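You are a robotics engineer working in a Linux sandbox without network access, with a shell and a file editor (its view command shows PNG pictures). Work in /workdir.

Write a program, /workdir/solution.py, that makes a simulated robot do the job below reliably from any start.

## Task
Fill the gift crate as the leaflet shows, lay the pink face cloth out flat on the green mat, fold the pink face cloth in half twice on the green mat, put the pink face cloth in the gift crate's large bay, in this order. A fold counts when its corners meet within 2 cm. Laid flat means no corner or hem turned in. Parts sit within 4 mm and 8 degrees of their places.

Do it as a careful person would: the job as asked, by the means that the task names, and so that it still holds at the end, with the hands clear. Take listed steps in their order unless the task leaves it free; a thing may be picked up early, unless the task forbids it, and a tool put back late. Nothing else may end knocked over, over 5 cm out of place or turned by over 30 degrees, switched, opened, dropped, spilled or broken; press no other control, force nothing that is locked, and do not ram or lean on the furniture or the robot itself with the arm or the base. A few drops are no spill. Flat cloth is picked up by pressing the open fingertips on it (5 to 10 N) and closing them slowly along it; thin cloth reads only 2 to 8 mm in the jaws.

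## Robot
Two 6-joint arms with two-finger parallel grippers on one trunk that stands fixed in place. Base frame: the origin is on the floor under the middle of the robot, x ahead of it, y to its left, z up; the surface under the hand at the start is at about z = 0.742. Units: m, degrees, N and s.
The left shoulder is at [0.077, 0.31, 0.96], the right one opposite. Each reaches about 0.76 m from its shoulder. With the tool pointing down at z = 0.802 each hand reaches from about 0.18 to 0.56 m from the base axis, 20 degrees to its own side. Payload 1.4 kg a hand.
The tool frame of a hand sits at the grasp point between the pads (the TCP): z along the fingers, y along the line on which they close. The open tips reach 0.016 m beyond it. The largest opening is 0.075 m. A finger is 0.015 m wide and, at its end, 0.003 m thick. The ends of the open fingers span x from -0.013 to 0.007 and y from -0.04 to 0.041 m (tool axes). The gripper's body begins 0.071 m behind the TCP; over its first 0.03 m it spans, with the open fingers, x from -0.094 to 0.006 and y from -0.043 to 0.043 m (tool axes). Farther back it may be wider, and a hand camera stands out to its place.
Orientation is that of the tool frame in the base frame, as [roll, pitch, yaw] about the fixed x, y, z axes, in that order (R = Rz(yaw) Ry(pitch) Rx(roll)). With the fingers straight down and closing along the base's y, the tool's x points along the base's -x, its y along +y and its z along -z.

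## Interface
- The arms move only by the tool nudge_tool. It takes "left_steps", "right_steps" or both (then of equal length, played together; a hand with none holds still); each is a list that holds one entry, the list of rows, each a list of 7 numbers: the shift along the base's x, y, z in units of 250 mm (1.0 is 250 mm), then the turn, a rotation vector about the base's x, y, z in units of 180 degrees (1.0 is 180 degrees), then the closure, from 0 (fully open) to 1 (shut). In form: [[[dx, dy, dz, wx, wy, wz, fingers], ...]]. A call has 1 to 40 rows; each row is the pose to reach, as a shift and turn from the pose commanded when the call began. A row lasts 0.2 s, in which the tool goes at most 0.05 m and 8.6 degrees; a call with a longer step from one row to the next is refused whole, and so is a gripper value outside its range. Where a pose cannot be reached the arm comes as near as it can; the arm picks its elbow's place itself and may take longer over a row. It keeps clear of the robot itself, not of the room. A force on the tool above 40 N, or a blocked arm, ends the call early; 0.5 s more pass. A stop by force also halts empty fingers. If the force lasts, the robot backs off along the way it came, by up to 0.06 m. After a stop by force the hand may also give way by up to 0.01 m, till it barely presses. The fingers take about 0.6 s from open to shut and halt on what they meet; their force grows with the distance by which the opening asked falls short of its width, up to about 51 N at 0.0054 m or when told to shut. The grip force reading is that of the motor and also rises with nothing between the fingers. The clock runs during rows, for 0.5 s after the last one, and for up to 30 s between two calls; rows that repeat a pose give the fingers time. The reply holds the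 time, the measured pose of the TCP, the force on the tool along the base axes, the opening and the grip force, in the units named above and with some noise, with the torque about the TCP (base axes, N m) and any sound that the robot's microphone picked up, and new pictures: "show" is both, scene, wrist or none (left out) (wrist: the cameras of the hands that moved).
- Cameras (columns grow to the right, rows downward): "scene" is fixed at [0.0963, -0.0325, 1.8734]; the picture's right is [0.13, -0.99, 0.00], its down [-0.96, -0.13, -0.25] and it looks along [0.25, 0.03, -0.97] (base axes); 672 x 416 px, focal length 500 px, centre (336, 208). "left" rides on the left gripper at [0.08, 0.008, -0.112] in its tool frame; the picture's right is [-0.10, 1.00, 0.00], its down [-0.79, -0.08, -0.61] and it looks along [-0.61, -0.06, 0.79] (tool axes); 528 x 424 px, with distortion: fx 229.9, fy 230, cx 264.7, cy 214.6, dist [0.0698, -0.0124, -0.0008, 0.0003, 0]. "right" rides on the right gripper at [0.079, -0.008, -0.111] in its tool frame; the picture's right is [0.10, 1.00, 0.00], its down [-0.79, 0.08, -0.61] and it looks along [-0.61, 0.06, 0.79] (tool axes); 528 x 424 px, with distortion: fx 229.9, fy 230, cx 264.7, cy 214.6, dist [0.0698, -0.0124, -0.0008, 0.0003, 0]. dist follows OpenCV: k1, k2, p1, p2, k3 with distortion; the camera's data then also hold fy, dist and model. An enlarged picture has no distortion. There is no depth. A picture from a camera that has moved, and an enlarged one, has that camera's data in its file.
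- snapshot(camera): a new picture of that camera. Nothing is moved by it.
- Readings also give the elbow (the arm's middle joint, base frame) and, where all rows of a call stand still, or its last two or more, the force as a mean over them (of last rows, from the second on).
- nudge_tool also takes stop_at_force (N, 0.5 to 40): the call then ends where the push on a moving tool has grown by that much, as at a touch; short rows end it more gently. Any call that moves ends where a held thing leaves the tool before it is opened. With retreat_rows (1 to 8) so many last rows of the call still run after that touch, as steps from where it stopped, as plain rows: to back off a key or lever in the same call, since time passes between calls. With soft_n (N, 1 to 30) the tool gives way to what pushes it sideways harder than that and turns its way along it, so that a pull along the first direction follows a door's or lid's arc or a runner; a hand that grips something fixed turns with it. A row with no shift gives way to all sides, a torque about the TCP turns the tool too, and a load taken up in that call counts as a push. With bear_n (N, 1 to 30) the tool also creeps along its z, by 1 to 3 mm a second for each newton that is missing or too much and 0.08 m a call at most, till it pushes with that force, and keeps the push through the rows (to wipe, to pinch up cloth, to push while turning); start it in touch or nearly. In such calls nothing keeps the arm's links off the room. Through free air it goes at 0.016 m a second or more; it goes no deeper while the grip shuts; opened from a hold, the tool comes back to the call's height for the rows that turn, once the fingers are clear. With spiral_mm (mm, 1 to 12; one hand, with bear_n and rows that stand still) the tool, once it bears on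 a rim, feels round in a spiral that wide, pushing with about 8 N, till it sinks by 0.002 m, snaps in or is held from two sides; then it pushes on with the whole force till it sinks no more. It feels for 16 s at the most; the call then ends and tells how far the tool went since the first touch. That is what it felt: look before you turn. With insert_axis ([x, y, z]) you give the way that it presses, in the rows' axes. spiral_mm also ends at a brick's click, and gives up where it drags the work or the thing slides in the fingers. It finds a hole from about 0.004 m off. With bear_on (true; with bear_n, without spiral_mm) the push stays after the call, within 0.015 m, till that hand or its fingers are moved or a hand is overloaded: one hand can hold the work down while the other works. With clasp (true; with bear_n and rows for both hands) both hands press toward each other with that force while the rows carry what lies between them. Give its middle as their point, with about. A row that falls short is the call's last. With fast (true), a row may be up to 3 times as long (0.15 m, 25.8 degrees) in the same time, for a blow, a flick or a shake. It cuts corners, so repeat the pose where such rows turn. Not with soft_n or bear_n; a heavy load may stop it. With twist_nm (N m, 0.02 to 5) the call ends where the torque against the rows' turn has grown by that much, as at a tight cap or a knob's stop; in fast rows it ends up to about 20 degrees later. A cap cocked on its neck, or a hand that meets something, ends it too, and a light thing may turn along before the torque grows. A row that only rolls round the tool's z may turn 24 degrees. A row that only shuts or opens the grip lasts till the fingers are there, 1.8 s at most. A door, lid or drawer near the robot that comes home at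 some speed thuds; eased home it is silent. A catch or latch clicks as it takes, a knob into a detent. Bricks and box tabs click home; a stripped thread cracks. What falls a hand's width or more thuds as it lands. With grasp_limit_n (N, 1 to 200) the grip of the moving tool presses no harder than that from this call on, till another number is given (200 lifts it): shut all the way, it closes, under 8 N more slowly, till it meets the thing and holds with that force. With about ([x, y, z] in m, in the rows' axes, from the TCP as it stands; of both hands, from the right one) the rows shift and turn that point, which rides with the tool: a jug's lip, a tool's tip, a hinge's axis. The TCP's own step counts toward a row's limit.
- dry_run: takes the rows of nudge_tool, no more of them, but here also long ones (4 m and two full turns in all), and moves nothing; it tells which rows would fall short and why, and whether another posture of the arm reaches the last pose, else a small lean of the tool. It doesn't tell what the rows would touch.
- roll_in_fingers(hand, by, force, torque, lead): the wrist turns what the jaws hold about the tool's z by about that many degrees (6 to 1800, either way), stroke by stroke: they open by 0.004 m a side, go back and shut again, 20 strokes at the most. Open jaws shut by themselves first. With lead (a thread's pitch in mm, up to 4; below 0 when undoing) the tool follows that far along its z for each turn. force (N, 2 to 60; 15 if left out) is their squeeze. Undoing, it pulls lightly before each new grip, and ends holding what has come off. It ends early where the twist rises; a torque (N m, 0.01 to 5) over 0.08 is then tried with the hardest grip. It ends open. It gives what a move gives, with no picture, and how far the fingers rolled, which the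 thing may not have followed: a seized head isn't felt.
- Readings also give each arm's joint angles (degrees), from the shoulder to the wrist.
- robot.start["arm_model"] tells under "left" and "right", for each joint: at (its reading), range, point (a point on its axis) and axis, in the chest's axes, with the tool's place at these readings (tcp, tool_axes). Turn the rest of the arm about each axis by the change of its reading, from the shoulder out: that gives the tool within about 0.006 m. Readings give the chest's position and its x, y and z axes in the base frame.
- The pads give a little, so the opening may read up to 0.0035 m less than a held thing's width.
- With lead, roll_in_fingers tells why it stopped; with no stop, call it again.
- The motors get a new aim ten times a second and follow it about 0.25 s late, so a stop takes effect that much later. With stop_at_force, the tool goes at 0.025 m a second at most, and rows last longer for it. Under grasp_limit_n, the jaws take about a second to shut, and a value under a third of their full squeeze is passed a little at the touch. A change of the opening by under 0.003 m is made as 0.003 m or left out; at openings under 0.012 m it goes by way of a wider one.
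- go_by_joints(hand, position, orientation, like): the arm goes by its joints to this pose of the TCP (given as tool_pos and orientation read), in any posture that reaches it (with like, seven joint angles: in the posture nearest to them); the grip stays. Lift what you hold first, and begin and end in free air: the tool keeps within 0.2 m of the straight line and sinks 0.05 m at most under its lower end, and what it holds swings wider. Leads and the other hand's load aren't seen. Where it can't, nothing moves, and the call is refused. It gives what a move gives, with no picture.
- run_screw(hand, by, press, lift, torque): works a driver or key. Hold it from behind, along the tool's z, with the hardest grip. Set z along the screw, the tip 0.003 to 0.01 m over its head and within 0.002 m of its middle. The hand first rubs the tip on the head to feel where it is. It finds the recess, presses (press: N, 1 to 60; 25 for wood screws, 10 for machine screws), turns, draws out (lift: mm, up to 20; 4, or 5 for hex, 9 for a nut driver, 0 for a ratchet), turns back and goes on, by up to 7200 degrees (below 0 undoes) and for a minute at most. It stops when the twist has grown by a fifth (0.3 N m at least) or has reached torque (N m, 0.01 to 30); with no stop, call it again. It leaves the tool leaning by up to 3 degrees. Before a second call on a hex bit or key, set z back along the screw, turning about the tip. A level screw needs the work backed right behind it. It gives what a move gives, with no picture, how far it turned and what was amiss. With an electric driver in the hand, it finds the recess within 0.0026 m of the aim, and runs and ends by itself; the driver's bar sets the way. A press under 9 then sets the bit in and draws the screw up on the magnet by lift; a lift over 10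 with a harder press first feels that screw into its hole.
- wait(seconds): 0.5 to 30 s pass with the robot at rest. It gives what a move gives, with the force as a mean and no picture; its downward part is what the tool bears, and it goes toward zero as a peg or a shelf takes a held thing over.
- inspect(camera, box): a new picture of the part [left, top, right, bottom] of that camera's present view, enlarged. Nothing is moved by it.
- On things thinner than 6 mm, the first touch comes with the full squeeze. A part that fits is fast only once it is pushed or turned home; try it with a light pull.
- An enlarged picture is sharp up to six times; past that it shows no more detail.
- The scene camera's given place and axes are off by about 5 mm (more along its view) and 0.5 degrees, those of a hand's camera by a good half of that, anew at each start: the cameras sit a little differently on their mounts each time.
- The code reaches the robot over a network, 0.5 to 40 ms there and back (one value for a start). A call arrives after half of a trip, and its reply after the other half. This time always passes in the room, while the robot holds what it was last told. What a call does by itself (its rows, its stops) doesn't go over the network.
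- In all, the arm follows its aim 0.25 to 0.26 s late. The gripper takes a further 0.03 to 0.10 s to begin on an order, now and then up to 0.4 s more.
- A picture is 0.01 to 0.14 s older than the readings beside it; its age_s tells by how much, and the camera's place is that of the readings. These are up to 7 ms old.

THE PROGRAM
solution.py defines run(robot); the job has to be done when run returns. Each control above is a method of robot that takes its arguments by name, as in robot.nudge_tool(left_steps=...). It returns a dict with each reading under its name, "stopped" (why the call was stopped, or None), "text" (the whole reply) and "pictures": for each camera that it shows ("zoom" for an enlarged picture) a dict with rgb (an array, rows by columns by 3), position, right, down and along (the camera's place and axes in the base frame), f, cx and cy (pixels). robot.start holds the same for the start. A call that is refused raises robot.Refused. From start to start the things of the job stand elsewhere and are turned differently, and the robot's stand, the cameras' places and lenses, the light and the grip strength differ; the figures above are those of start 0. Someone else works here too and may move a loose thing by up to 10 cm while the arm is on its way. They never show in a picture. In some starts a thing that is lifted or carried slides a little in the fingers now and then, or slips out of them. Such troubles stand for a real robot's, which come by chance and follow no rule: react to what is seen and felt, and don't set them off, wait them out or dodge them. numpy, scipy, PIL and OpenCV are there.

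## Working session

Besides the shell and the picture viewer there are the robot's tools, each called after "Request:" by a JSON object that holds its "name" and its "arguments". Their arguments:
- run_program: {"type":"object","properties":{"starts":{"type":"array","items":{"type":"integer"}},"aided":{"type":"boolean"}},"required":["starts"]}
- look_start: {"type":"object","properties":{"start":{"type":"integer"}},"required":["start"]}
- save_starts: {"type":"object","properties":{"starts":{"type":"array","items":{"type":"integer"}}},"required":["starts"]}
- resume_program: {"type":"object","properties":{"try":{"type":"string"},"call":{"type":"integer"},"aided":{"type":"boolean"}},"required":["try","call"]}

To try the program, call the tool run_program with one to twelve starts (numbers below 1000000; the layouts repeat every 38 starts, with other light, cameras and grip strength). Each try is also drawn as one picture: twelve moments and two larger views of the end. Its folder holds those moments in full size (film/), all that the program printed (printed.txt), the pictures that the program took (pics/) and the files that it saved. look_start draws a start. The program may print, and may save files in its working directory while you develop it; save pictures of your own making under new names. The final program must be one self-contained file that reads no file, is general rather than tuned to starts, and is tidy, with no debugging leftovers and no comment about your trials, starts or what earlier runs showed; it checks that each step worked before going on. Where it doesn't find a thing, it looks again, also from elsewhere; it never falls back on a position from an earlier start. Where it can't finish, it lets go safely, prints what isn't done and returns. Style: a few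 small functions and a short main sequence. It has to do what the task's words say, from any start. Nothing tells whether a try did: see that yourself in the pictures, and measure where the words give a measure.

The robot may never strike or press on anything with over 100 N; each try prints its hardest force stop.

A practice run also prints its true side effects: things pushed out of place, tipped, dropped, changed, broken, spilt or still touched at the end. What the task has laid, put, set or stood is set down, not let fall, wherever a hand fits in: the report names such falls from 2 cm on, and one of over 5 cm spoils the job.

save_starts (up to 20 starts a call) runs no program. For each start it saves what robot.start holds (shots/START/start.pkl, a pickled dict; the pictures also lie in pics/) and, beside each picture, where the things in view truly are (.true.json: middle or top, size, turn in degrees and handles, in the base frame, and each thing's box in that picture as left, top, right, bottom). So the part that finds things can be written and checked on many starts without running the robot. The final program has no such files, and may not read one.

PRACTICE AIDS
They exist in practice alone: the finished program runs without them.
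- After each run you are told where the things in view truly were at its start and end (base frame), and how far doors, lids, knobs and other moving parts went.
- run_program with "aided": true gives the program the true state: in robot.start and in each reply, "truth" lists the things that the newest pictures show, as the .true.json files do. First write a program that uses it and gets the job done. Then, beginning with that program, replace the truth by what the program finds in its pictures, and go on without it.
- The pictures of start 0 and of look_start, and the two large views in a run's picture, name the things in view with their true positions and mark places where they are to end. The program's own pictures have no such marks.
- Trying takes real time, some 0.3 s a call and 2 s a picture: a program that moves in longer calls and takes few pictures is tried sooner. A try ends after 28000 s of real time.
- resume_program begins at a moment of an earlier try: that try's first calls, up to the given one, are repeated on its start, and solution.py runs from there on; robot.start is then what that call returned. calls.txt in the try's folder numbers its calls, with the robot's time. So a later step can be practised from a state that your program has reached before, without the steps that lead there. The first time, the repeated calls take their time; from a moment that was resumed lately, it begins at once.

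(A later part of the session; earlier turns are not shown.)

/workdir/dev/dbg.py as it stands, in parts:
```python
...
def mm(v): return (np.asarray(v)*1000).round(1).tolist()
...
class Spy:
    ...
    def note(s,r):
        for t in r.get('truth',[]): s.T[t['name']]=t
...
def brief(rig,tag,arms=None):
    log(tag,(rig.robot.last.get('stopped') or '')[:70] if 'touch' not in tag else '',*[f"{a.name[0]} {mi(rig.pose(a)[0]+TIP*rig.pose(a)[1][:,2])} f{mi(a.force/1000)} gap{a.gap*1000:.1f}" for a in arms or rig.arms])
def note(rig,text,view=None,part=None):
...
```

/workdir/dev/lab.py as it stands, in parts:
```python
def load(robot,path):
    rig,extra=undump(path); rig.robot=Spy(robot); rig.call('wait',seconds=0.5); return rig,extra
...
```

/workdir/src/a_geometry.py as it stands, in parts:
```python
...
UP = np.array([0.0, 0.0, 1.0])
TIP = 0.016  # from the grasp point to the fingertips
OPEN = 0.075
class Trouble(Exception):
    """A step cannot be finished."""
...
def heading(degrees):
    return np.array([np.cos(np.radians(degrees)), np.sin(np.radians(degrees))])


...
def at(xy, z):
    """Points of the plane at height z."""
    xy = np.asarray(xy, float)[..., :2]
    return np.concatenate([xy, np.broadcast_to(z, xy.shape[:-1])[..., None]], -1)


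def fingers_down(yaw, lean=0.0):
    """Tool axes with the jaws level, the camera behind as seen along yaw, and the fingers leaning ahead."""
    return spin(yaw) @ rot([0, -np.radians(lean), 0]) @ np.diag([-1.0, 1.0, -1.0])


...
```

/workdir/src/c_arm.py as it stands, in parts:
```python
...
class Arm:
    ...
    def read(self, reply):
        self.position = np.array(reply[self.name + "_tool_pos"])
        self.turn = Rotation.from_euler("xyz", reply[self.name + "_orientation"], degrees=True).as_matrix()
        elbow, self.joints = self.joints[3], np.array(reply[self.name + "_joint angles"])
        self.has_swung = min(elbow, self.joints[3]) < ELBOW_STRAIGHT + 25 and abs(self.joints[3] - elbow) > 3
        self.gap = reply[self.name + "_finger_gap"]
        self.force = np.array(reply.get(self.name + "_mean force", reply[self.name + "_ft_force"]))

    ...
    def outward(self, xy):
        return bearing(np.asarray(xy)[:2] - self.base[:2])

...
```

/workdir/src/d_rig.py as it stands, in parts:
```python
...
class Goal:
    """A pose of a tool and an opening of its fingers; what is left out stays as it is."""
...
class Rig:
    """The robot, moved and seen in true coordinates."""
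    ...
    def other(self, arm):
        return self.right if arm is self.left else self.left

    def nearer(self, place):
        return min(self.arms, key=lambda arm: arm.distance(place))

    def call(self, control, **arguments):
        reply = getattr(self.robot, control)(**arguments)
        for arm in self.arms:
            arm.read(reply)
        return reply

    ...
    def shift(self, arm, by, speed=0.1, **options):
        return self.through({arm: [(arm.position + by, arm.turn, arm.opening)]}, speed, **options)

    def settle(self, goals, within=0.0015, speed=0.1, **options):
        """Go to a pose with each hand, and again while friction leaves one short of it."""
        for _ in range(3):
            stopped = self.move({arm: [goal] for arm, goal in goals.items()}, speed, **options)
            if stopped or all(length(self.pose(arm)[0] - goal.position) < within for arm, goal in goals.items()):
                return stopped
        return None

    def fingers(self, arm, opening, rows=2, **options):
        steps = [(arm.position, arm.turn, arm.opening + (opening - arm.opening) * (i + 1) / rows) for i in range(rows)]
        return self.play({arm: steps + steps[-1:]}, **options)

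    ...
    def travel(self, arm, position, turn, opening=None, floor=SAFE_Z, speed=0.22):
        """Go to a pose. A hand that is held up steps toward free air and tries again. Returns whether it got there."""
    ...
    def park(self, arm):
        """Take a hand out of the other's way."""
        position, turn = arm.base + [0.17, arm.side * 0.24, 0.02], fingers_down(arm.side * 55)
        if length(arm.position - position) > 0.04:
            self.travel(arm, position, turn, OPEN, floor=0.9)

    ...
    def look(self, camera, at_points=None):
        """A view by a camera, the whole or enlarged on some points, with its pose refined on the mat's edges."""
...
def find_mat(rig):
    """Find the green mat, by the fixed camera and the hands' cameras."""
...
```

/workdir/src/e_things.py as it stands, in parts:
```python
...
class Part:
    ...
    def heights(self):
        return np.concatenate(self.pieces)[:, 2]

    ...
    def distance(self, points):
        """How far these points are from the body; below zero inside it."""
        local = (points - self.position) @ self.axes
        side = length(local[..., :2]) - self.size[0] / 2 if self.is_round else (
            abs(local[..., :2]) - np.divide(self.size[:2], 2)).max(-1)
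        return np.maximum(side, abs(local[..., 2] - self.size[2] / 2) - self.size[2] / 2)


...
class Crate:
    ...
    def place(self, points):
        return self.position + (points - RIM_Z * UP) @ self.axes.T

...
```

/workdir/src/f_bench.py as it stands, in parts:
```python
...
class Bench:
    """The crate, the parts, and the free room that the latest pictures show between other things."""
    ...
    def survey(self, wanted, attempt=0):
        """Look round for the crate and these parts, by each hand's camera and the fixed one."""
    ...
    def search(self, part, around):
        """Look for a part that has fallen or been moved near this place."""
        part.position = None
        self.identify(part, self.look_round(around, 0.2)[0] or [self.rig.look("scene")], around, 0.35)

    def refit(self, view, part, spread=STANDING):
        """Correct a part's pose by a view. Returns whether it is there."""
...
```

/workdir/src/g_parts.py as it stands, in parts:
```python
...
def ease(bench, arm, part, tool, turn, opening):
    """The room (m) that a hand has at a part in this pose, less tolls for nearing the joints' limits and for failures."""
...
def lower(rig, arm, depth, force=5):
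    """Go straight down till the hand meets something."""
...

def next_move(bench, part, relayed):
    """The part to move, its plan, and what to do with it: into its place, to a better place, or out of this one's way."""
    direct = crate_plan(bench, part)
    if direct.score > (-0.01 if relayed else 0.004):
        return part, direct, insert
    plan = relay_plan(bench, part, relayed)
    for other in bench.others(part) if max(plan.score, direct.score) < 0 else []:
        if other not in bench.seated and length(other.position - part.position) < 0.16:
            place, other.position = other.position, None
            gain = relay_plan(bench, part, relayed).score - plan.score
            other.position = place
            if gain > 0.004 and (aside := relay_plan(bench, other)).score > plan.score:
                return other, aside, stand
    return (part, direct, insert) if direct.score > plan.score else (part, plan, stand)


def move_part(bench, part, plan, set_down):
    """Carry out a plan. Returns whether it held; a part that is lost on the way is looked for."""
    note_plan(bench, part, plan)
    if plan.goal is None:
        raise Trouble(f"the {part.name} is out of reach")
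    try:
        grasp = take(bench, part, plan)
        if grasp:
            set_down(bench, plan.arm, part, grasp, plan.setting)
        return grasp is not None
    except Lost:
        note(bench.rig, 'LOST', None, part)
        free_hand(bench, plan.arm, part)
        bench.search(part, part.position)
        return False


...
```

```bash
cd /workdir && cat mk.sh; ls dev; cat dev/dbg.py | head -120; cat dev/full.py
```

```text
#!/bin/bash
cd /workdir; cat src/*.py > solution.py; for f in "$@"; do cat dev/$f.py >> solution.py; done; python3 -m py_compile solution.py && python3 tmp/lint.py solution.py && echo built
base.py
c1.py
c2.py
c3.py
c4.py
cl.py
d1.py
dbg.py
e1.py
e10.py
e11.py
e12.py
e13.py
e14.py
e2.py
e3.py
e4.py
e5.py
e6.py
e7.py
e8.py
e9.py
full.py
kin.py
lab.py
p1.py
t1.py
x1.py
x10.py
x2.py
x3.py
x6.py
x7.py
x8.py
x9.py
y.py

# ---- DEV helpers
import pickle, os
np.set_printoptions(precision=4, suppress=True, linewidth=200)
KEEP_VIEWS=False
def log(*a):
    with open('log.txt','a') as f: print(*a, file=f)
def mm(v): return (np.asarray(v)*1000).round(1).tolist()
def truth(r,name):
    for t in r.get('truth',[]):
        if t['name']==name: return t
class Spy:
    def __init__(s,robot): s.r=robot; s.start=robot.start; s.Refused=robot.Refused; s.n=0; s.last=robot.start; s.T={}; s.note(robot.start); s.clock=0
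    def odd(s,k,r):
        t=[l for l in r.get('text','').split('\n') if any(w in l for w in ('short','reach','clear','limit','sound','thud','left the','above 40','40 N','blocked'))]
        if t: log('  TEXT',s.n,k,' | '.join(t)[:400])
    def note(s,r):
        for t in r.get('truth',[]): s.T[t['name']]=t
    def __getattr__(s,k):
        def f(**kw):
            s.n+=1; r=getattr(s.r,k)(**kw); s.last=r; s.note(r); s.odd(k,r); s.clock=r.get('clock',s.clock); return r
        return f
class _P(pickle.Pickler):
    def persistent_id(s,o):
        if isinstance(o,type) and globals().get(o.__name__) is o and o.__module__==Rig.__module__: return o.__name__
        if isinstance(o,type(log)) and globals().get(o.__name__) is o: return o.__name__
        if isinstance(o,Spy): return 'None'
class _U(pickle.Unpickler):
    def persistent_load(s,k): return globals().get(k)
def dump(o,path):
    with open(path,'wb') as f: _P(f).dump(o)
def undump(path):
    with open(path,'rb') as f: return _U(f).load()
def save_state(rig,name,*extra):
    dump((rig,extra),f'{name}.pkl'); log('STATE',name,'call',rig.robot.n)
def shot(rig,tag,top=0.85):
    P=np.concatenate([at(rig.mat_corners(),z) for z in (MAT_Z,top)])
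    v=rig.picture('scene',rig.box('scene',P)); rig.nshot=getattr(rig,'nshot',0)+1
    cv2.imwrite(f's{rig.nshot:02d}_{tag}.png',v.rgb[:,:,::-1].astype(np.uint8)); t=rig.robot.T.get('pink face cloth')
    if t: log('  film',tag,t['lies_open'],t['top_z'],offs(t))
    return t
def brief(rig,tag,arms=None):
    log(tag,(rig.robot.last.get('stopped') or '')[:70] if 'touch' not in tag else '',*[f"{a.name[0]} {mi(rig.pose(a)[0]+TIP*rig.pose(a)[1][:,2])} f{mi(a.force/1000)} gap{a.gap*1000:.1f}" for a in arms or rig.arms])
def note(rig,text,view=None,part=None):
    r=rig.robot; out=f'{r.n:3d} {r.clock:5.0f} {text}'
    t=part and isinstance(r,Spy) and r.T.get(part.name)
    if t and part.position is not None and view is not None:
        off=rig.mat-np.array(r.T['green mat']['top'][:2]); out+=f" err {mm(part.position+part.axes[:,2]*part.size[2]/2-np.array(t['centre'])-np.r_[off,0])} tilt {t['tilt']}"
    if part is not None and hasattr(part,'fit'): out+=f' fit {part.fit.seen.mean():.1f}/{part.fit.share:.2f}'
    log(out)
    if view is not None and getattr(rig,'last_saved',None)!=r.n:
        rig.last_saved=r.n; im=np.ascontiguousarray(view.rgb[:,:,::-1]).astype(np.uint8)
        if part is not None and part.position is not None:
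            for p in view.project(part.outline(view)[::2,0]):
                if abs(p).max()<5000: cv2.circle(im,tuple(np.rint(p*16).astype(int)),10,(0,255,0),-1,cv2.LINE_AA,4)
        cv2.imwrite(f'v{r.n:03d}_{text.split()[0].strip("?")}.jpg',im)
        if KEEP_VIEWS: dump((replace(view,rgb=view.rgb.astype(np.uint8)),part and replace(part),rig.mat,dict(r.T),[(rig.pose(a),a.gap) for a in rig.arms]),f'v{r.n:03d}.pkl')
def film(rig,tag):
    shot(rig,tag,0.95)
def note_cloth(rig,cl,views):
    r=rig.robot; t=r.T.get('pink face cloth'); q=cl.frame(rig.mat_yaw)
    out=f'{r.n:3d} {r.clock:5.0f} CLOTH {cl.area/CLOTH**2:.3f} {'FLAT' if cl.is_flat() else ''} {mi(length(q-np.roll(q,-1,0)))} {mi(length(q[:2]-q[2:]))} mid {mi(cl.middle-rig.mat)}'
    im=cv2.resize(cv2.cvtColor(np.uint8((cl.evidence+1)*60),cv2.COLOR_GRAY2BGR),None,fx=2,fy=2); px=lambda p:(np.asarray(p)-cl.points[0,0])/STEP*2+0.5
    P=cv2.resize(np.float32(cl.points),None,fx=2,fy=2); acc=[(v.sample(v.rgb,v.project(at(P,0.747))),v.shows(v.project(at(P,0.747)))) for v in views[:-1]]
    im=np.ascontiguousarray((sum(a*s[...,None] for a,s in acc)/np.maximum(sum(s*1. for a,s in acc),1)[...,None])[:,:,::-1].astype(np.uint8))
    for p in px(cl.outline)[::2]: cv2.circle(im,tuple(np.rint(p).astype(int)),0,(255,255,0))
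    for p in px(q): cv2.circle(im,tuple(np.rint(p).astype(int)),3,(0,255,0),1)
    if t:
        c=np.array(t['own_corners'])[:,:2]+true_off(rig); d=length(c[:,None]-c[None]); out+=f" | open {t['lies_open']} top {t['top_z']} {offs(t)}"
        for p in px(c): cv2.circle(im,tuple(np.rint(p).astype(int)),2,(0,0,255),-1)
    m=px(cl.middle).astype(int).clip(190,490); cv2.imwrite(f'c{r.n:03d}.png',np.ascontiguousarray(im[m[1]-190:m[1]+190,m[0]-190:m[0]+190].transpose(1,0,2)[::-1,::-1])); log(out)
    dump((rig.mat,[replace(v,rgb=v.rgb.astype(np.uint8)) for v in views],dict(r.T)),f'c{r.n:03d}.pkl')
def true_off(rig):
    if not hasattr(rig,'off'): rig.off=rig.mat-(np.array([t for t in rig.robot.start['truth'] if t['name']=='green mat'][0]['top'][:2]) if any(t['name']=='green mat' for t in rig.robot.start.get('truth',[])) else np.array(rig.robot.T['green mat']['top'][:2]))
    return rig.off

def mi(v): return str(np.rint(np.asarray(v)*1000).astype(int).tolist()).replace(' ','')
def offs(t):
    c=np.array(t['own_corners'])[:,:2]; d=length(c[:,None]-c[None])
    if t['lies_open']>0.7: return 'd '+mi(d[np.triu_indices(4,1)])
    return f"30{mi(c[3]-c[0])} 21{mi(c[2]-c[1])} 01{mi(c[0]-c[1])} 32{mi(c[3]-c[2])} c1{mi(c[1])}"+(f' MAX {d.max()*1000:.0f}' if d.max()<0.1 else '')
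def tune(name,*values):
    v=values[int.from_bytes(os.urandom(2),'big')%len(values)]; log('TUNE',name,v); return v
def cloth_only(robot):
    rig=Rig(Spy(robot)); find_mat(rig); rig.look('scene'); bench=Bench(rig)
    bench.crate=Crate(at(rig.on_mat(-0.025,-0.325),RIM_Z),spin(rig.mat_yaw))
    for p in bench.parts: p.position=bench.crate.place(p.place); bench.seated.append(p)
    return rig,bench
def guarded(main):
    def run(robot):
        try: main(robot)
        except Exception as e:
            import traceback; log(traceback.format_exc()); print('EXC',repr(e)[:200],[f'{f.name}:{f.lineno}' for f in traceback.extract_tb(e.__traceback__)[1:]])
    return run
def true_c(rig): return np.array(rig.robot.T['pink face cloth']['own_corners'])+np.r_[true_off(rig),0]
def note_stack(rig,stack,found,layers,place,views):
    out=f'{rig.robot.n:3d} STACK {layers} {stack.outward:.0f} spread {stack.spread*1000:.0f}'
    if 'pink face cloth' in rig.robot.T:
        c=true_c(rig); m=c[np.argsort(length(c[:,:2]-place))[:layers]]; m=m[np.argsort(m[:,2])]
        if layers==4: m=np.array([m[0],m[1],*sorted(m[2:],key=lambda p:p[1])])
        out+=f' true {length(m[:,None,:2]-m[:,:2]).max()*1000:.0f} bot {mi(found[0]-m[0,:2])} top {mi(found[1]-m[-1,:2])}'
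        dump((place,stack.outward,layers,rig.off_mat(place),[replace(v,rgb=v.rgb.astype(np.uint8)) for v in views],m),f'k{rig.robot.n:03d}.pkl')
    log(out)
def note_slide(rig,arm,stack,slid):
    out=f' slid {arm.name[0]} {mi(slid)}'
    if 'pink face cloth' in rig.robot.T:
        c=true_c(rig); m=c[np.argsort(length(c[:,:2]-stack.middle))[:len(stack.corners)]]; out+=f' true {mi(m[:,:2].mean(0)-stack.middle)}'
    log(out)
def note_plan(bench,part,plan):
    g,s=plan.goal,plan.setting
    note(bench.rig,f'PLAN {part.name} {plan.score*1000:.1f} '+(g and f'{plan.arm.name} yaw {bearing(np.cross(g.turn[:,1],UP)):.0f} lean {np.degrees(np.arcsin(-g.turn[2,0])):.0f} roll {np.degrees(g.turn[2,1]):.0f} gap {g.opening*1000:.0f} to {mi(s.place)} yaw {wrap(s.yaw-90):.0f} tip {s.tip}' or ''))
def note_found(rig,part,place,views,near):
    r=rig.robot; t=r.T.get(part.name); out=f'{r.n:3d} {r.clock:5.0f} FOUND {part.name} spot {mi(place)}'
    if part.position is not None: out+=f' at {mi(part.middle)} tilt {np.degrees(np.arccos(part.axes[2,2])):.0f} to {bearing(part.axes[:,2]):.0f}'
    if t: out+=f" | true {mi(np.array(t['centre'])+np.r_[true_off(rig),0])} tilt {t['tilt']}"
    log(out); u8=lambda V:[replace(v,rgb=v.rgb.astype(np.uint8)) for v in V]
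    dump((replace(part),place,u8(views),u8(near),t,t and true_off(rig)),f'f{r.n:03d}.pkl'); ims=[]
    for v in near:
        im=np.ascontiguousarray(v.rgb[:,:,::-1]).astype(np.uint8)
        if part.position is not None:
_run=run; CAP=2000
@guarded
def run(robot):
    spy=Spy(robot); _note=spy.note
    def note(r):
        _note(r)
        if spy.clock>CAP: raise TimeoutError('clock')
    spy.note=note
    _run(spy); print('clock',round(spy.clock))
```

```bash
cd /workdir && ls runs/058_start46/film; python3 -c "
import cv2,numpy as np,glob
f=sorted(glob.glob('runs/058_start46/film/*'))
a=cv2.imread(f[10]); b=cv2.imread('runs/058_start46/v084_hover.jpg'); print(a.shape,b.shape)
h=560
r=lambda x:cv2.resize(x,(int(x.shape[1]*h/x.shape[0]),h))
cv2.imwrite('tmp/a.png',np.hstack([r(a),r(b)]))"; cat dev/y.py | head -50
```

```text
00_0s.png
01_12s.png
02_26s.png
03_43s.png
04_60s.png
05_74s.png
06_86s.png
07_97s.png
08_108s.png
09_126s.png
10_142s.png
11_150s.png
(400, 640, 3) (425, 528, 3)
@guarded
def run(robot):
    rig,(bench,cloth)=find_state(robot,STATES); c=peek(rig,'first')
    for by in ((0.01,0),(-0.01,0.008),(0,-0.008)):
        relay_top(bench,cloth,c,by); c=peek(rig,'end')
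    unfold(bench,cloth,c); shot(rig,'end'); peek(rig,'end')
```

View /workdir/tmp/a.png

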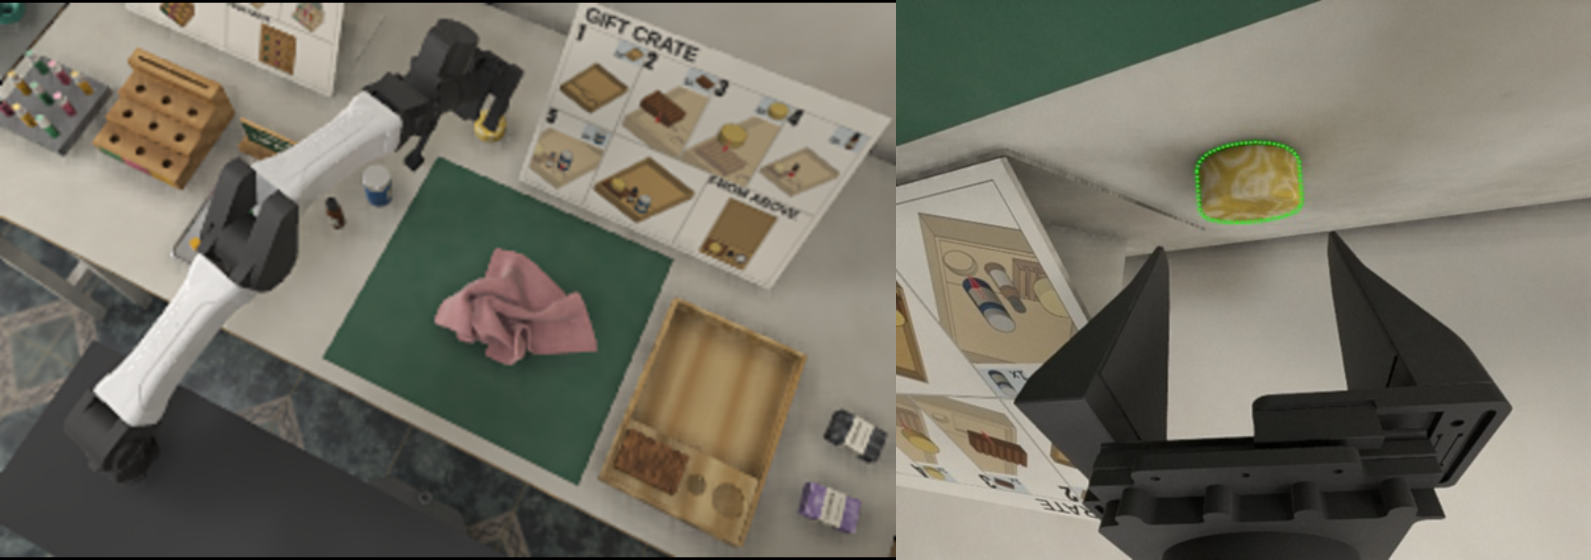

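```bash
cd /workdir && grep -H "PLAN" runs/0[345]*/log.txt | awk '{for(i=1;i<=NF;i++) if($i ~ /^-[0-9]+\.[0-9]$/ && $(i-1) ~ /dish|soap|vial|jar/){print; break}}' | cut -c6-170 | tail -60; sed -n 1,110p src/e_things.py
```

```text
040_start1/log.txt:264   397 PLAN soap dish -7.4 right yaw -8 lean 45 roll 0 gap 75 to [265,0,742] yaw 90 tip 90
040_start1/log.txt:298   439 PLAN soap dish -1000.0 
040_start12/log.txt:146   206 PLAN round soap -1.0 left yaw -23 lean 50 roll 0 gap 75 to [250,-45,742] yaw -90 tip 0
040_start17/log.txt:194   304 PLAN bath oil vial -1.3 left yaw 23 lean 58 roll 0 gap 48 to [310,45,742] yaw -120 tip 0
040_start28/log.txt:282   426 PLAN bath oil vial -15.9 left yaw -58 lean 50 roll 0 gap 48 to [265,90,742] yaw -75 tip 90
040_start28/log.txt:291   446 PLAN bath oil vial -17.3 left yaw -73 lean 43 roll 15 gap 37 to [265,90,742] yaw -75 tip 90
040_start33/log.txt: 37    47 PLAN soap dish -4.9 right yaw 76 lean -0 roll 0 gap 75 to [250,-543,758] yaw -90 tip 0.0
040_start33/log.txt:234   318 PLAN bath oil vial -1.1 right yaw 147 lean -0 roll 0 gap 48 to [250,-90,742] yaw -75 tip 90
040_start33/log.txt:420   630 PLAN salt jar -6.9 right yaw 17 lean -10 roll 0 gap 66 to [250,45,740] yaw -30 tip 90
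040_start35/log.txt: 46    73 PLAN soap dish -0.2 left yaw -67 lean -22 roll 0 gap 75 to [295,75,742] yaw 15 tip 0
041_start4/log.txt:190   278 PLAN salt jar -2.9 left yaw 0 lean 58 roll 0 gap 66 to [265,90,742] yaw -105 tip 0
047_start17/log.txt:122   187 PLAN bath oil vial -0.3 left yaw 23 lean 58 roll 0 gap 48 to [355,30,742] yaw -105 tip 0
047_start21/log.txt:248   336 PLAN bath oil vial -1.9 left yaw -1 lean 10 roll 0 gap 37 to [295,-30,742] yaw -120 tip 90
047_start23/log.txt: 62    96 PLAN soap dish -1.8 left yaw 66 lean -10 roll 0 gap 75 to [265,-210,742] yaw 45 tip 0
047_start8/log.txt: 77   116 PLAN round soap -11.9 left yaw -15 lean 54 roll 0 gap 75 to [370,15,742] yaw -75 tip 0
048_start33/log.txt: 37    50 PLAN soap dish -4.7 right yaw 76 lean -0 roll 0 gap 75 to [250,-543,758] yaw -90 tip 0.0
049_start42/log.txt:188   277 PLAN salt jar -2.0 left yaw 8 lean 58 roll 0 gap 66 to [250,-105,742] yaw -75 tip 0
049_start42/log.txt:199   295 PLAN salt jar -3.5 left yaw -38 lean 58 roll 0 gap 66 to [250,-105,742] yaw -75 tip 0
049_start45/log.txt:119   180 PLAN round soap -9.3 left yaw -16 lean -0 roll 0 gap 65 to [280,-15,742] yaw -60 tip 90
049_start73/log.txt: 38    66 PLAN soap dish -2.1 left yaw -57 lean -10 roll 0 gap 75 to [280,75,742] yaw 0 tip 0
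058_start46/log.txt: 80   118 PLAN round soap -12.4 left yaw -15 lean 54 roll 0 gap 75 to [355,15,742] yaw -75 tip 0
058_start46/log.txt: 88   139 PLAN round soap -1000.0 
058_start55/log.txt:159   226 PLAN bath oil vial -7.3 left yaw 22 lean 58 roll 0 gap 48 to [340,30,742] yaw -105 tip 0
058_start55/log.txt:171   247 PLAN bath oil vial -5.4 left yaw -14 lean 54 roll 0 gap 48 to [340,30,742] yaw -105 tip 0
058_start84/log.txt: 81   119 PLAN round soap -13.5 left yaw -7 lean 54 roll 0 gap 75 to [355,0,742] yaw -75 tip 0
058_start84/log.txt: 91   141 PLAN round soap -31.8 left yaw -16 lean 54 roll 0 gap 75 to [355,0,742] yaw -90 tip 0
058_start84/log.txt:127   173 PLAN round soap -39.1 left yaw -7 lean 54 roll 0 gap 75 to [355,-45,742] yaw -90 tip 0
058_start93/log.txt:121   161 PLAN bath oil vial -4.9 left yaw -15 lean 54 roll 0 gap 48 to [355,30,742] yaw -105 tip 0


# ---------------------------------------------------------------- the crate and its contents

CRATE_SIZE, CRATE_WALL, RIM_Z, INSERT_Z = np.array([0.29, 0.2]), 0.0057, 0.772, 0.7665
BAY, BAY_SIZE, INSERT_EDGE = np.array([0.044, 0.0]), np.array([0.189, 0.189]), -0.0505
POCKET, POCKET_SIZE = np.array([-0.0947, 0.0465]), (0.0584, 0.0868)
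SMALL_HOLE, LARGE_HOLE, SEAT_Z = np.array([-0.0947, -0.0198]), np.array([-0.0947, -0.0668]), 0.758


def block(size, low, high, centre=(0, 0)):
    return np.concatenate([at(rectangle(size, centre), z) for z in (low, high)])


def bevelled(size, low, high, centre=(0, 0), bevel=0.0011):
    cuts = (((2, 0), 1), ((0, 2), 1), ((2, 2), 0))
    return np.concatenate([block(size - bevel * np.array(cut), low + bevel * k, high - bevel * k, centre) for cut, k in cuts])


def lathe(*profile):
    """A round body from pairs of radius and height."""
    return np.concatenate([ring(z * UP, r, 48)[:, 0] for r, z in profile])


def contours(view, pieces):
    """The outline of each convex piece, as points with directions, and which of them lie on that of the whole."""
    edges, step = [], max(np.ptp(view.project(np.concatenate(pieces)), axis=0).max() / 45, 1.5)
    for piece in pieces:
        corners = piece[cv2.convexHull(np.float32(view.project(piece)), returnPoints=False, clockwise=True)[:, 0]]
        sides = np.roll(corners, -1, 0) - corners
        starts = np.r_[0, np.cumsum(length(view.project(corners + sides) - view.project(corners)))]
        side, part = np.divmod(np.interp(np.arange(step / 2, starts[-1], step), starts, np.arange(len(starts))), 1)
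        side = side.astype(int)
        edges.append(np.stack([corners[side] + part[:, None] * sides[side], unit(sides[side])], 1))
    edges = np.concatenate(edges)
    pairs = pixel_pairs(view, edges)
    return edges, view.sample(view.covered(pieces, 0), pairs[:, 0] + 2 * outward_normals(pairs)) == 0


@dataclass(eq=False)
class Part:
    """A thing for the crate: its shape, its colours by height, the height to grip it, its place, and its foot's pose."""
    name: str
    size: tuple
    shape: list
    colours: list
    grip: float
    place: np.ndarray
    lid: tuple = None  # radius and height of a lid's lower rim
    position: np.ndarray = None
    axes: np.ndarray = field(default_factory=lambda: np.eye(3))

    @property
    def is_round(self):
        return self.size[0] == self.size[1]

    @property
    def is_lying(self):
        return abs(self.axes[2, 2]) < 0.7

    @property
    def is_on_long_edge(self):
        return not self.is_round and abs(self.axes[2, 0]) > 0.75

    @property
    def pieces(self):
        return [piece @ self.axes.T + self.position for piece in self.shape]

    @property
    def heights(self):
        return np.concatenate(self.pieces)[:, 2]

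    @property
    def middle(self):
        return self.along(self.size[2] / 2)

    def along(self, height):
        """A point of its own upright axis."""
        return self.position + height * self.axes[:, 2]

    def posed(self, middle, axes):
        return replace(self, position=middle - self.size[2] / 2 * axes[:, 2], axes=axes)

    def colour(self, tint):
        return np.max([colour(tint) for colour, _ in self.colours], 0)

    def edge(self, inside, outside):
        darker = ramp(inside[..., 2] - outside[..., 2], 0.0, 0.3)
        return (0.5 + 0.5 * self.colour(inside)) * (1 - (0.9 - 0.6 * darker) * self.colour(outside))

    def outline(self, view, above=-1.0):
        """Its edges in a view, leaving out its foot up to a height; from near by, also the ridges on its top."""
        edges, outer = contours(view, self.pieces)
        height, eye = (edges[:, 0] - self.position) @ self.axes[:, 2], view.position - self.position
        ridges = (height > self.size[2] - 0.0015) & (eye @ self.axes[:, 2] > max(0.5 * length(eye), 0.05)) & (
            view.f / length(eye) > 1000)
        edges, eye = edges[(outer | ridges) & (height > above)], eye @ self.axes
        if self.lid and length(eye[:2]) > 0.035:
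            rim = ring(self.lid[1] * UP, self.lid[0], 24, bearing(eye) - 55, bearing(eye) + 55) * [[1], [-1]]
            edges = np.r_[edges, placed(rim, self.position, self.axes)]
        return edges

    def distance(self, points):
        """How far these points are from the body; below zero inside it."""
        local = (points - self.position) @ self.axes
        side = length(local[..., :2]) - self.size[0] / 2 if self.is_round else (
            abs(local[..., :2]) - np.divide(self.size[:2], 2)).max(-1)
        return np.maximum(side, abs(local[..., 2] - self.size[2] / 2) - self.size[2] / 2)
```

```bash
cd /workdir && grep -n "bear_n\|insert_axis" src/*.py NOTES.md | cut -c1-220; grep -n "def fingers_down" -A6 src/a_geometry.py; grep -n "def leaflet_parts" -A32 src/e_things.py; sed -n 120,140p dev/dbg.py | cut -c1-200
```

```text
src/i_fold.py:92:        if not rig.play({arm: path[:1] * 2 + path for arm, path in rows.items()}, bear_n=7, insert_axis=[0, 0, -1]):
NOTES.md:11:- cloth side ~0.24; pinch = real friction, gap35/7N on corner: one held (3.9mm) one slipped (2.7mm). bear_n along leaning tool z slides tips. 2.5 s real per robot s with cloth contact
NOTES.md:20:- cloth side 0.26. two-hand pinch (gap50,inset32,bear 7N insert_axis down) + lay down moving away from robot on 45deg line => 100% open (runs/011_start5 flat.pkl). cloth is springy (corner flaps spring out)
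75:def fingers_down(yaw, lean=0.0):
76-    """Tool axes with the jaws level, the camera behind as seen along yaw, and the fingers leaning ahead."""
77-    return spin(yaw) @ rot([0, -np.radians(lean), 0]) @ np.diag([-1.0, 1.0, -1.0])
78-
79-
80-def rectangle(size, centre=(0, 0), yaw=0.0):
81-    """Corners, counterclockwise."""
111:def leaflet_parts():
112-    """The parts in the leaflet's order."""
113-    dish = [bevelled((0.0558, 0.085), 0, 0.017)] + [bevelled((0.056, 0.0079), 0.015, 0.023, (0, 0.01286 * i)) for i in range(-3, 4)]
114-    soap = [lathe((0.0247, 0), (0.0255, 0.001), (0.026, 0.0025), (0.026, 0.0215), (0.0255, 0.023), (0.0247, 0.024))]
115-    vial = [lathe((0.011, 0), (0.0119, 0.001), (0.0119, 0.048), (0.007, 0.056)),
116-            lathe((0.0086, 0.055), (0.0086, 0.0715), (0.008, 0.072))]
117-    jar = [lathe((0.0202, 0), (0.021, 0.001), (0.021, 0.046), (0.0204, 0.047), (0.0204, 0.0645), (0.019, 0.066))]
118-    return [Part("soap dish", (0.056, 0.085, 0.023), dish, [(is_brown, (0.01, 0.02))], 0.0165, at(POCKET, SEAT_Z)),
119-            Part("round soap", (0.052, 0.052, 0.024), soap, [(is_yellow, (0.008, 0.02))], 0.014, at(POCKET, SEAT_Z + 0.023)),
120-            Part("bath oil vial", (0.024, 0.024, 0.072), vial, [(is_brown, (0.006, 0.025, 0.045)), (is_black, (0.064,))],
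121-                 0.036, at(SMALL_HOLE, SEAT_Z)),
122-            Part("salt jar", (0.042, 0.042, 0.066), jar, [(is_blue, (0.005, 0.015, 0.025, 0.035))], 0.04,
123-                 at(LARGE_HOLE, SEAT_Z), lid=(0.0206, 0.0523))]
124-
125-
126-def coloured(views, points, colours, foot=MAT_Z, reach=0):
127-    """The share of the views in which these colours show at their heights above each point, or so many cells from it."""
128-    sights = [(colour, *from_above(view, points, foot + height))
129-              for view in views for colour, heights in colours for height in heights]
130-    return (sum(seen * cv2.dilate(np.float32(seen * colour(tints)), disc(reach)) for colour, tints, seen in sights)
131-            / (sum(seen for _, _, seen in sights) + 0.2 * len(sights)))
132-
133-
134-def variances(spread):
135-    """The covariance of a pose that is in doubt by so many metres along, and degrees about, the base's axes."""
136-    return np.diag(np.r_[spread[:3], np.radians(spread[3:])] ** 2)
137-
138-
139-def fit_body(view, edges, position, axes, spread, judge):
140-    """Lay a body's edges on a view. Gives its pose and the fit."""
141-    def moved(x):
142-        return position + x[:3], rot(x[3:]) @ axes
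143-
        if part.position is not None:
            for p in v.project(part.outline(v)[::2,0]):
                if abs(p).max()<5000: cv2.circle(im,tuple(np.rint(p*16).astype(int)),24,(0,255,0),-1,cv2.LINE_AA,4)
        ims.append(cv2.resize(im,(260,260),interpolation=cv2.INTER_AREA))
    if ims: cv2.imwrite(f'f{r.n:03d}.jpg',np.hstack(ims))
def note_stage(bench,cloth,done):
    save_state(bench.rig,f'st{bench.rig.robot.n}',replace_maps(bench),cloth); log('STAGE',done)
def replace_maps(bench):
    import copy; b=copy.copy(bench); b.maps=[]; return b
```

```bash
cd /workdir && cp -r src tmp/src_2235 && python3 - <<'E'
import re
p='src/g_parts.py'; s=open(p).read()
s=s.replace('''def next_move(bench, part, relayed):''','''def draw_nearer(bench, part):
    """Slide a flat part that lies too far off for a grasp toward the robot, with the fingertips pressed on its top."""
    rig, arm, top, ways = bench.rig, bench.rig.nearer(part.middle), at(part.middle, part.heights.max()), []
    for yaw, lean in itertools.product(arm.outward(top) + np.array([0, -8, 8]), range(44, 67, 2)):
        turn, pull = fingers_down(yaw, lean), -0.05 * at(heading(yaw), 0)
        tool = top - TIP * turn[:, 2] + 0.1 * pull + 0.003 * UP
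        ways.append((min(ease(bench, arm, part, tool + share * pull, turn, 0) for share in (0, 0.5, 1)), tool, turn, pull))
    _, tool, turn, pull = max(ways, key=lambda way: way[0])
    note(rig, f'DRAW {_:.4f} {arm.name} {mm(tool)} {mm(pull)} {turn[:, 2].round(2)}', None, part)
    rig.park(rig.other(arm))
    if rig.travel(arm, tool + 0.045 * UP + 0.3 * pull, turn, OPEN) and bench.refit(rig.look(arm.name), part):
        rig.settle({arm: Goal(tool + at(part.middle, part.heights.max()) - top + 0.008 * UP, turn, 0)}, 0.003)
        brief(rig, f'over {mm(part.middle)} {arm.joints}', [arm])
        lower(rig, arm, 0.018)
        brief(rig, f'down {arm.joints}', [arm])
        rig.shift(arm, pull, 0.03, bear_n=4, insert_axis=[0, 0, -1])
        brief(rig, f'drawn {arm.joints}', [arm])
        rig.shift(arm, 0.05 * UP)
    bench.search(part, part.position + pull)


def next_move(bench, part, relayed):''')
s=s.replace('''    if plan.goal is None:
        raise Trouble(f"the {part.name} is out of reach")
    try:
''','''    if plan.score < -0.008 and part.is_flat and bench.rig.nearer(part.middle).distance(part.middle) > 0.65:
        draw_nearer(bench, part)
        return False
    if plan.goal is None:
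        part.position, bench.rig.left.failures, bench.rig.right.failures = None, [], []
        return False
    try:
''')
s=s.replace('''"""Carry out a plan. Returns whether it held; a part that is lost on the way is looked for."""''','''"""Carry out a plan. Returns whether it held; a part that is lost on the way, or seems out of reach, is looked for."""''')
open(p,'w').write(s)
p='src/e_things.py'; s=open(p).read()
s=s.replace('''    @property
    def is_on_long_edge(self):''','''    @property
    def is_flat(self):
        return not self.is_lying and self.size[2] < self.size[0]

    @property
    def is_on_long_edge(self):''')
open(p,'w').write(s)
E
cat > dev/z1.py <<'E'
@guarded
def run(robot):
    rig=Rig(Spy(robot)); bench=Bench(rig); find_mat(rig); rig.look('scene')
    bench.survey(bench.parts[1:2]+bench.parts[2:]); d=bench.parts[0]; d.position,d.axes=bench.crate.place(d.place),bench.crate.axes; bench.seated.append(d)
    part=bench.parts[1]
    for attempt in range(4):
        moved,plan,how=next_move(bench,part,False)
        if move_part(bench,moved,plan,how): break
    for a in rig.arms: rig.park(a)
E
./mk.sh dbg z1
```

```text
built
```

Request:
{"name": "resume_program", "arguments": {"try": "058_start46", "call": 80, "aided": true}}

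```text
start 46: the program ran to its end; ended at 118 s after 0 calls; force stops 0; side effects: none; picture: runs/059_start46/film.png
truly, at the start (base frame, m): soap dish middle [0.407, 0.204, 0.753], turned 116.0 degrees; round soap middle [0.756, 0.125, 0.752], turned -179.0 degrees; bath oil vial middle [0.496, 0.268, 0.776], turned -126.0 degrees; salt jar middle [0.567, 0.231, 0.773], turned 65.0 degrees; pink face cloth middle [0.471, -0.034, 0.761], its own corners [[0.468, 0.029, 0.748], [0.404, -0.033, 0.745], [0.483, -0.179, 0.745], [0.564, 0.024, 0.749]], 38% lying open; green mat top [0.483, -0.025, 0.742], turned 90.0 degrees; gift crate's large bay top [0.502, -0.35, 0.745], turned 90.0 degrees; yellow cap middle [0.362, 0.441, 0.753], turned -90.0 degrees; pink cap middle [0.362, 0.4, 0.753], turned -90.0 degrees; green cap middle [0.362, 0.359, 0.753], turned -90.0 degrees; green cap middle [0.403, 0.441, 0.753], turned -90.0 degrees; yellow cap middle [0.403, 0.4, 0.753], turned -90.0 degrees; yellow cap middle [0.403, 0.359, 0.753], turned -90.0 degrees; cap tray middle [0.403, 0.4, 0.744], turned -90.0 degrees; pink cap middle [0.444, 0.441, 0.753], turned -90.0 degrees; green cap middle [0.444, 0.4, 0.753], turned -90.0 degrees
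truly, at the end (base frame, m): soap dish middle [0.364, -0.303, 0.769], turned -90.0 degrees; round soap middle [0.756, 0.125, 0.752], turned -179.0 degrees; bath oil vial middle [0.496, 0.268, 0.776], turned -126.0 degrees; salt jar middle [0.567, 0.231, 0.773], turned 65.0 degrees; pink face cloth middle [0.471, -0.034, 0.761], its own corners [[0.468, 0.029, 0.748], [0.404, -0.033, 0.745], [0.483, -0.179, 0.745], [0.564, 0.024, 0.749]], 38% lying open; green mat top [0.483, -0.025, 0.742], turned 90.0 degrees; gift crate's large bay top [0.502, -0.35, 0.745], turned 90.0 degrees; gift crate middle [0.458, -0.35, 0.756], turned -90.0 degrees; lavender soap middle [0.418, -0.545, 0.752], turned -86.0 degrees; yellow cap middle [0.362, 0.441, 0.753], turned -90.0 degrees; pink cap middle [0.362, 0.4, 0.753], turned -90.0 degrees; charcoal soap middle [0.528, -0.55, 0.752], turned -95.0 degrees; green cap middle [0.403, 0.441, 0.753], turned -90.0 degrees; green cap middle [0.362, 0.359, 0.753], turned -90.0 degrees; yellow cap middle [0.403, 0.4, 0.753], turned -90.0 degrees; cap tray middle [0.403, 0.4, 0.744], turned -90.0 degrees
truly, parts that move: brown soap box left side turns from 90 (shut) to 0 (open) degrees: 0 at the start, 0 to 0 on the way, 0 at the end
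EXC KeyError('left') ['run:2458', '__init__:552', '__init__:367']
```

```bash
cd /workdir && tail -30 runs/057_start85/solution.py | cut -c1-240; ls runs | tail -3; grep -n "draw_nearer" src/g_parts.py
```

```text
    log(out); u8=lambda V:[replace(v,rgb=v.rgb.astype(np.uint8)) for v in V]
    dump((replace(part),place,u8(views),u8(near),t,t and true_off(rig)),f'f{r.n:03d}.pkl'); ims=[]
    for v in near:
        im=np.ascontiguousarray(v.rgb[:,:,::-1]).astype(np.uint8)
        if part.position is not None:
            for p in v.project(part.outline(v)[::2,0]):
                if abs(p).max()<5000: cv2.circle(im,tuple(np.rint(p*16).astype(int)),24,(0,255,0),-1,cv2.LINE_AA,4)
        ims.append(cv2.resize(im,(260,260),interpolation=cv2.INTER_AREA))
    if ims: cv2.imwrite(f'f{r.n:03d}.jpg',np.hstack(ims))
def note_stage(bench,cloth,done):
    save_state(bench.rig,f'st{bench.rig.robot.n}',replace_maps(bench),cloth); log('STAGE',done)
def replace_maps(bench):
    import copy; b=copy.copy(bench); b.maps=[]; return b
@guarded
def run(robot):
    spy=Spy(robot); first=pickle.load(open('/workdir/shots/85/start.pkl','rb')); now=spy.start; spy.start=first
    rig=Rig(spy); rig.left.opening=0; rig.call('wait',seconds=.5); rig.fingers(rig.left,OPEN); bench=Bench(rig)
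    _note=spy.note
    def cap(r):
        _note(r)
        if spy.clock>420: raise TimeoutError('clock')
    spy.note=cap
    find_things(bench); log('found',[(p.name,p.position,p.axes[2]) for p in bench.parts])
    make=fill_crate; others=bench.parts[1:]
    _mp=move_part
    def mp(b,part,*a):
        if bench.seated: raise TimeoutError('done')
        return _mp(b,part,*a)
    globals()['move_part']=mp
    fill_crate(bench)
058_start89
058_start93
059_start46
403:def draw_nearer(bench, part):
444:        draw_nearer(bench, part)
```

Request:
{"name": "save_starts", "arguments": {"starts": [46,84]}}

```text
shots/46: start.pkl, pics/000_scene.true.json, pics/000_right.true.json, pics/000_left.true.json
shots/84: start.pkl, pics/000_scene.true.json, pics/000_right.true.json, pics/000_left.true.json
```

```bash
cd /workdir && cat > dev/z1.py <<'E'
@guarded
def run(robot):
    spy=Spy(robot); spy.start=pickle.load(open('/workdir/shots/46/start.pkl','rb'))
    rig=Rig(spy); rig.call('wait',seconds=.5); rig.fingers(rig.right,OPEN); bench=Bench(rig); rig.park(rig.right); find_mat(rig); rig.look('scene')
    bench.survey(bench.parts[1:]); d=bench.parts[0]; d.position,d.axes=bench.crate.place(d.place),bench.crate.axes; bench.seated.append(d)
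    part=bench.parts[1]
    for attempt in range(4):
        moved,plan,how=next_move(bench,part,False)
        if move_part(bench,moved,plan,how): break
    for a in rig.arms: rig.park(a)
E
./mk.sh dbg z1; ls shots/46
```

```text
built
pics
start.pkl
```

Request:
{"name": "resume_program", "arguments": {"try": "058_start46", "call": 80, "aided": true}}

```text
start 46: the program ran to its end; ended at 341 s after 154 calls; force stops 1, the hardest at 40 N; side effects: none; picture: runs/061_start46/film.png
truly, at the start (base frame, m): soap dish middle [0.407, 0.204, 0.753], turned 116.0 degrees; round soap middle [0.756, 0.125, 0.752], turned -179.0 degrees; bath oil vial middle [0.496, 0.268, 0.776], turned -126.0 degrees; salt jar middle [0.567, 0.231, 0.773], turned 65.0 degrees; pink face cloth middle [0.471, -0.034, 0.761], its own corners [[0.468, 0.029, 0.748], [0.404, -0.033, 0.745], [0.483, -0.179, 0.745], [0.564, 0.024, 0.749]], 38% lying open; green mat top [0.483, -0.025, 0.742], turned 90.0 degrees; gift crate's large bay top [0.502, -0.35, 0.745], turned 90.0 degrees; yellow cap middle [0.362, 0.441, 0.753], turned -90.0 degrees; pink cap middle [0.362, 0.4, 0.753], turned -90.0 degrees; green cap middle [0.362, 0.359, 0.753], turned -90.0 degrees; green cap middle [0.403, 0.441, 0.753], turned -90.0 degrees; yellow cap middle [0.403, 0.4, 0.753], turned -90.0 degrees; yellow cap middle [0.403, 0.359, 0.753], turned -90.0 degrees; cap tray middle [0.403, 0.4, 0.744], turned -90.0 degrees; pink cap middle [0.444, 0.441, 0.753], turned -90.0 degrees; green cap middle [0.444, 0.4, 0.753], turned -90.0 degrees
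truly, at the end (base frame, m): soap dish middle [0.364, -0.303, 0.769], turned -90.0 degrees; round soap middle [0.732, 0.131, 0.752], turned 178.0 degrees; bath oil vial middle [0.496, 0.268, 0.776], turned -126.0 degrees; salt jar middle [0.567, 0.231, 0.773], turned 65.0 degrees; pink face cloth middle [0.471, -0.034, 0.761], its own corners [[0.468, 0.029, 0.748], [0.404, -0.033, 0.745], [0.483, -0.179, 0.745], [0.564, 0.024, 0.749]], 38% lying open; green mat top [0.483, -0.025, 0.742], turned 90.0 degrees; gift crate's large bay top [0.502, -0.35, 0.745], turned 90.0 degrees; yellow cap middle [0.362, 0.441, 0.753], turned -90.0 degrees; lavender soap middle [0.418, -0.545, 0.752], turned -86.0 degrees; pink cap middle [0.362, 0.4, 0.753], turned -90.0 degrees; green cap middle [0.403, 0.441, 0.753], turned -90.0 degrees; brown soap box left front ear middle [0.371, -0.659, 0.741], turned to 0.0 degrees (shut 90.0, open 0.0); yellow cap middle [0.403, 0.4, 0.753], turned -90.0 degrees; green cap middle [0.362, 0.359, 0.753], turned -90.0 degrees; pink cap middle [0.444, 0.441, 0.753], turned -90.0 degrees; cap tray middle [0.403, 0.4, 0.744], turned -90.0 degrees
truly, parts that move: brown soap box left front ear turns from 90 (shut) to 0 (open) degrees: 0 at the start, 0 to 0 on the way, 0 at the end; brown soap box inner wall turns from 90 (shut) to 0 (open) degrees: 0 at the start, 0 to 0 on the way, 0 at the end; brown soap box wall top turns from 90 (shut) to 0 (open) degrees: 0 at the start, 0 to 0 on the way, 0 at the end; brown soap box left side turns from 90 (shut) to 0 (open) degrees: 0 at the start, 0 to 0 on the way, 0 at the end; brown soap box front wall turns from 90 (shut) to 0 (open) degrees: -0 at the start, -0 to -0 on the way, -0 at the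 end
```

```bash
cd /workdir && grep -v "stops so far: [0-9]*, the hardest at [0-9]* N$" runs/061_start46/log.txt | cut -c1-260
```

```text
 32   170 PLAN round soap -12.1 left yaw -16 lean 54 roll 0 gap 75 to [355,15,742] yaw -60 tip 0
 32   170 DRAW 0.0120 left [739.3, 124.8, 777.0] [-48.4, 12.5, -0.0] [ 0.8  -0.21 -0.56]
over [754.5, 119.5, 755.4] [15.1 73.8  0.  46.2 -0.3 92.3  1.2]  l [752,120,781] f[-9,2,2] gap0.0
down [15.  74.8  0.  49.3 -8.5 92.3  1.2]  l [759,119,773] f[6,-1,3] gap0.0
drawn [ 15.1  64.    0.   75.4 -25.5  92.4   1.2]  l [715,130,767] f[7,-3,6] gap0.0
 72   222 FOUND round soap spot [740,126,766] at [753,124,752] tilt 2 to -4 | true [751,124,752] tilt 0
 72   222 PLAN round soap -20.2 left yaw -11 lean 50 roll 0 gap 75 to [355,15,742] yaw -75 tip 0
 72   222 DRAW 0.0119 left [735.0, 126.3, 776.4] [-49.7, 5.4, -0.0] [ 0.82 -0.09 -0.56] fit 1.0/0.83
over [747.0, 125.4, 752.5] [16.7 71.2  0.  51.7 -2.4 99.9  7.2]  l [741,126,775] f[-8,2,3] gap0.0
down [16.7 73.4  0.  51.  -6.5 99.9  7.1]  l [749,123,769] f[-6,2,4] gap0.0
drawn [ 17.5  63.5   0.   75.7 -22.3 100.3   7.3]  l [703,128,758] f[6,-2,2] gap0.0
109   268 FOUND round soap spot [731,129,766] at [744,126,752] tilt 2 to -4 | true [742,126,752] tilt 0
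109   268 PLAN round soap 1.2 left yaw -11 lean 50 roll 0 gap 75 to [355,15,742] yaw -60 tip 0
112   283 hover [7.9, -1.3, 0.8] err [9.5, -1.6, 0.5] tilt 0 fit 1.0/0.85
  TEXT 113 nudge_tool stops so far: 1, the hardest at 40 N | stopped in row 2 (left hand): the force on the tool passed its limit at 40 N (the readings are from after the stop); the commanded pose is now the measured one
114   286 down [-9.9, 2.2, -9.8] gap 0.0750
116   288 PLAN round soap -14.9 left yaw -11 lean 50 roll 0 gap 75 to [355,15,742] yaw -75 tip 0
116   288 DRAW 0.0119 left [733.4, 126.4, 777.3] [-49.7, 5.4, -0.0] [ 0.82 -0.09 -0.56] fit 1.0/0.85
over [739.6, 124.3, 756.3] [ 17.   68.3   0.   56.6  -3.9 100.1   7.7]  l [733,125,780] f[-6,3,2] gap0.0
down [ 16.9  70.4   0.   56.2  -7.8 100.2   7.8]  l [740,124,771] f[-5,1,4] gap0.0
drawn [ 18.   61.9   0.   79.2 -24.6 101.5   8.2]  l [698,128,762] f[7,-2,4] gap0.0
153   329 FOUND round soap spot [723,128,766] at [736,126,752] tilt 2 to -15 | true [734,126,752] tilt 0
```

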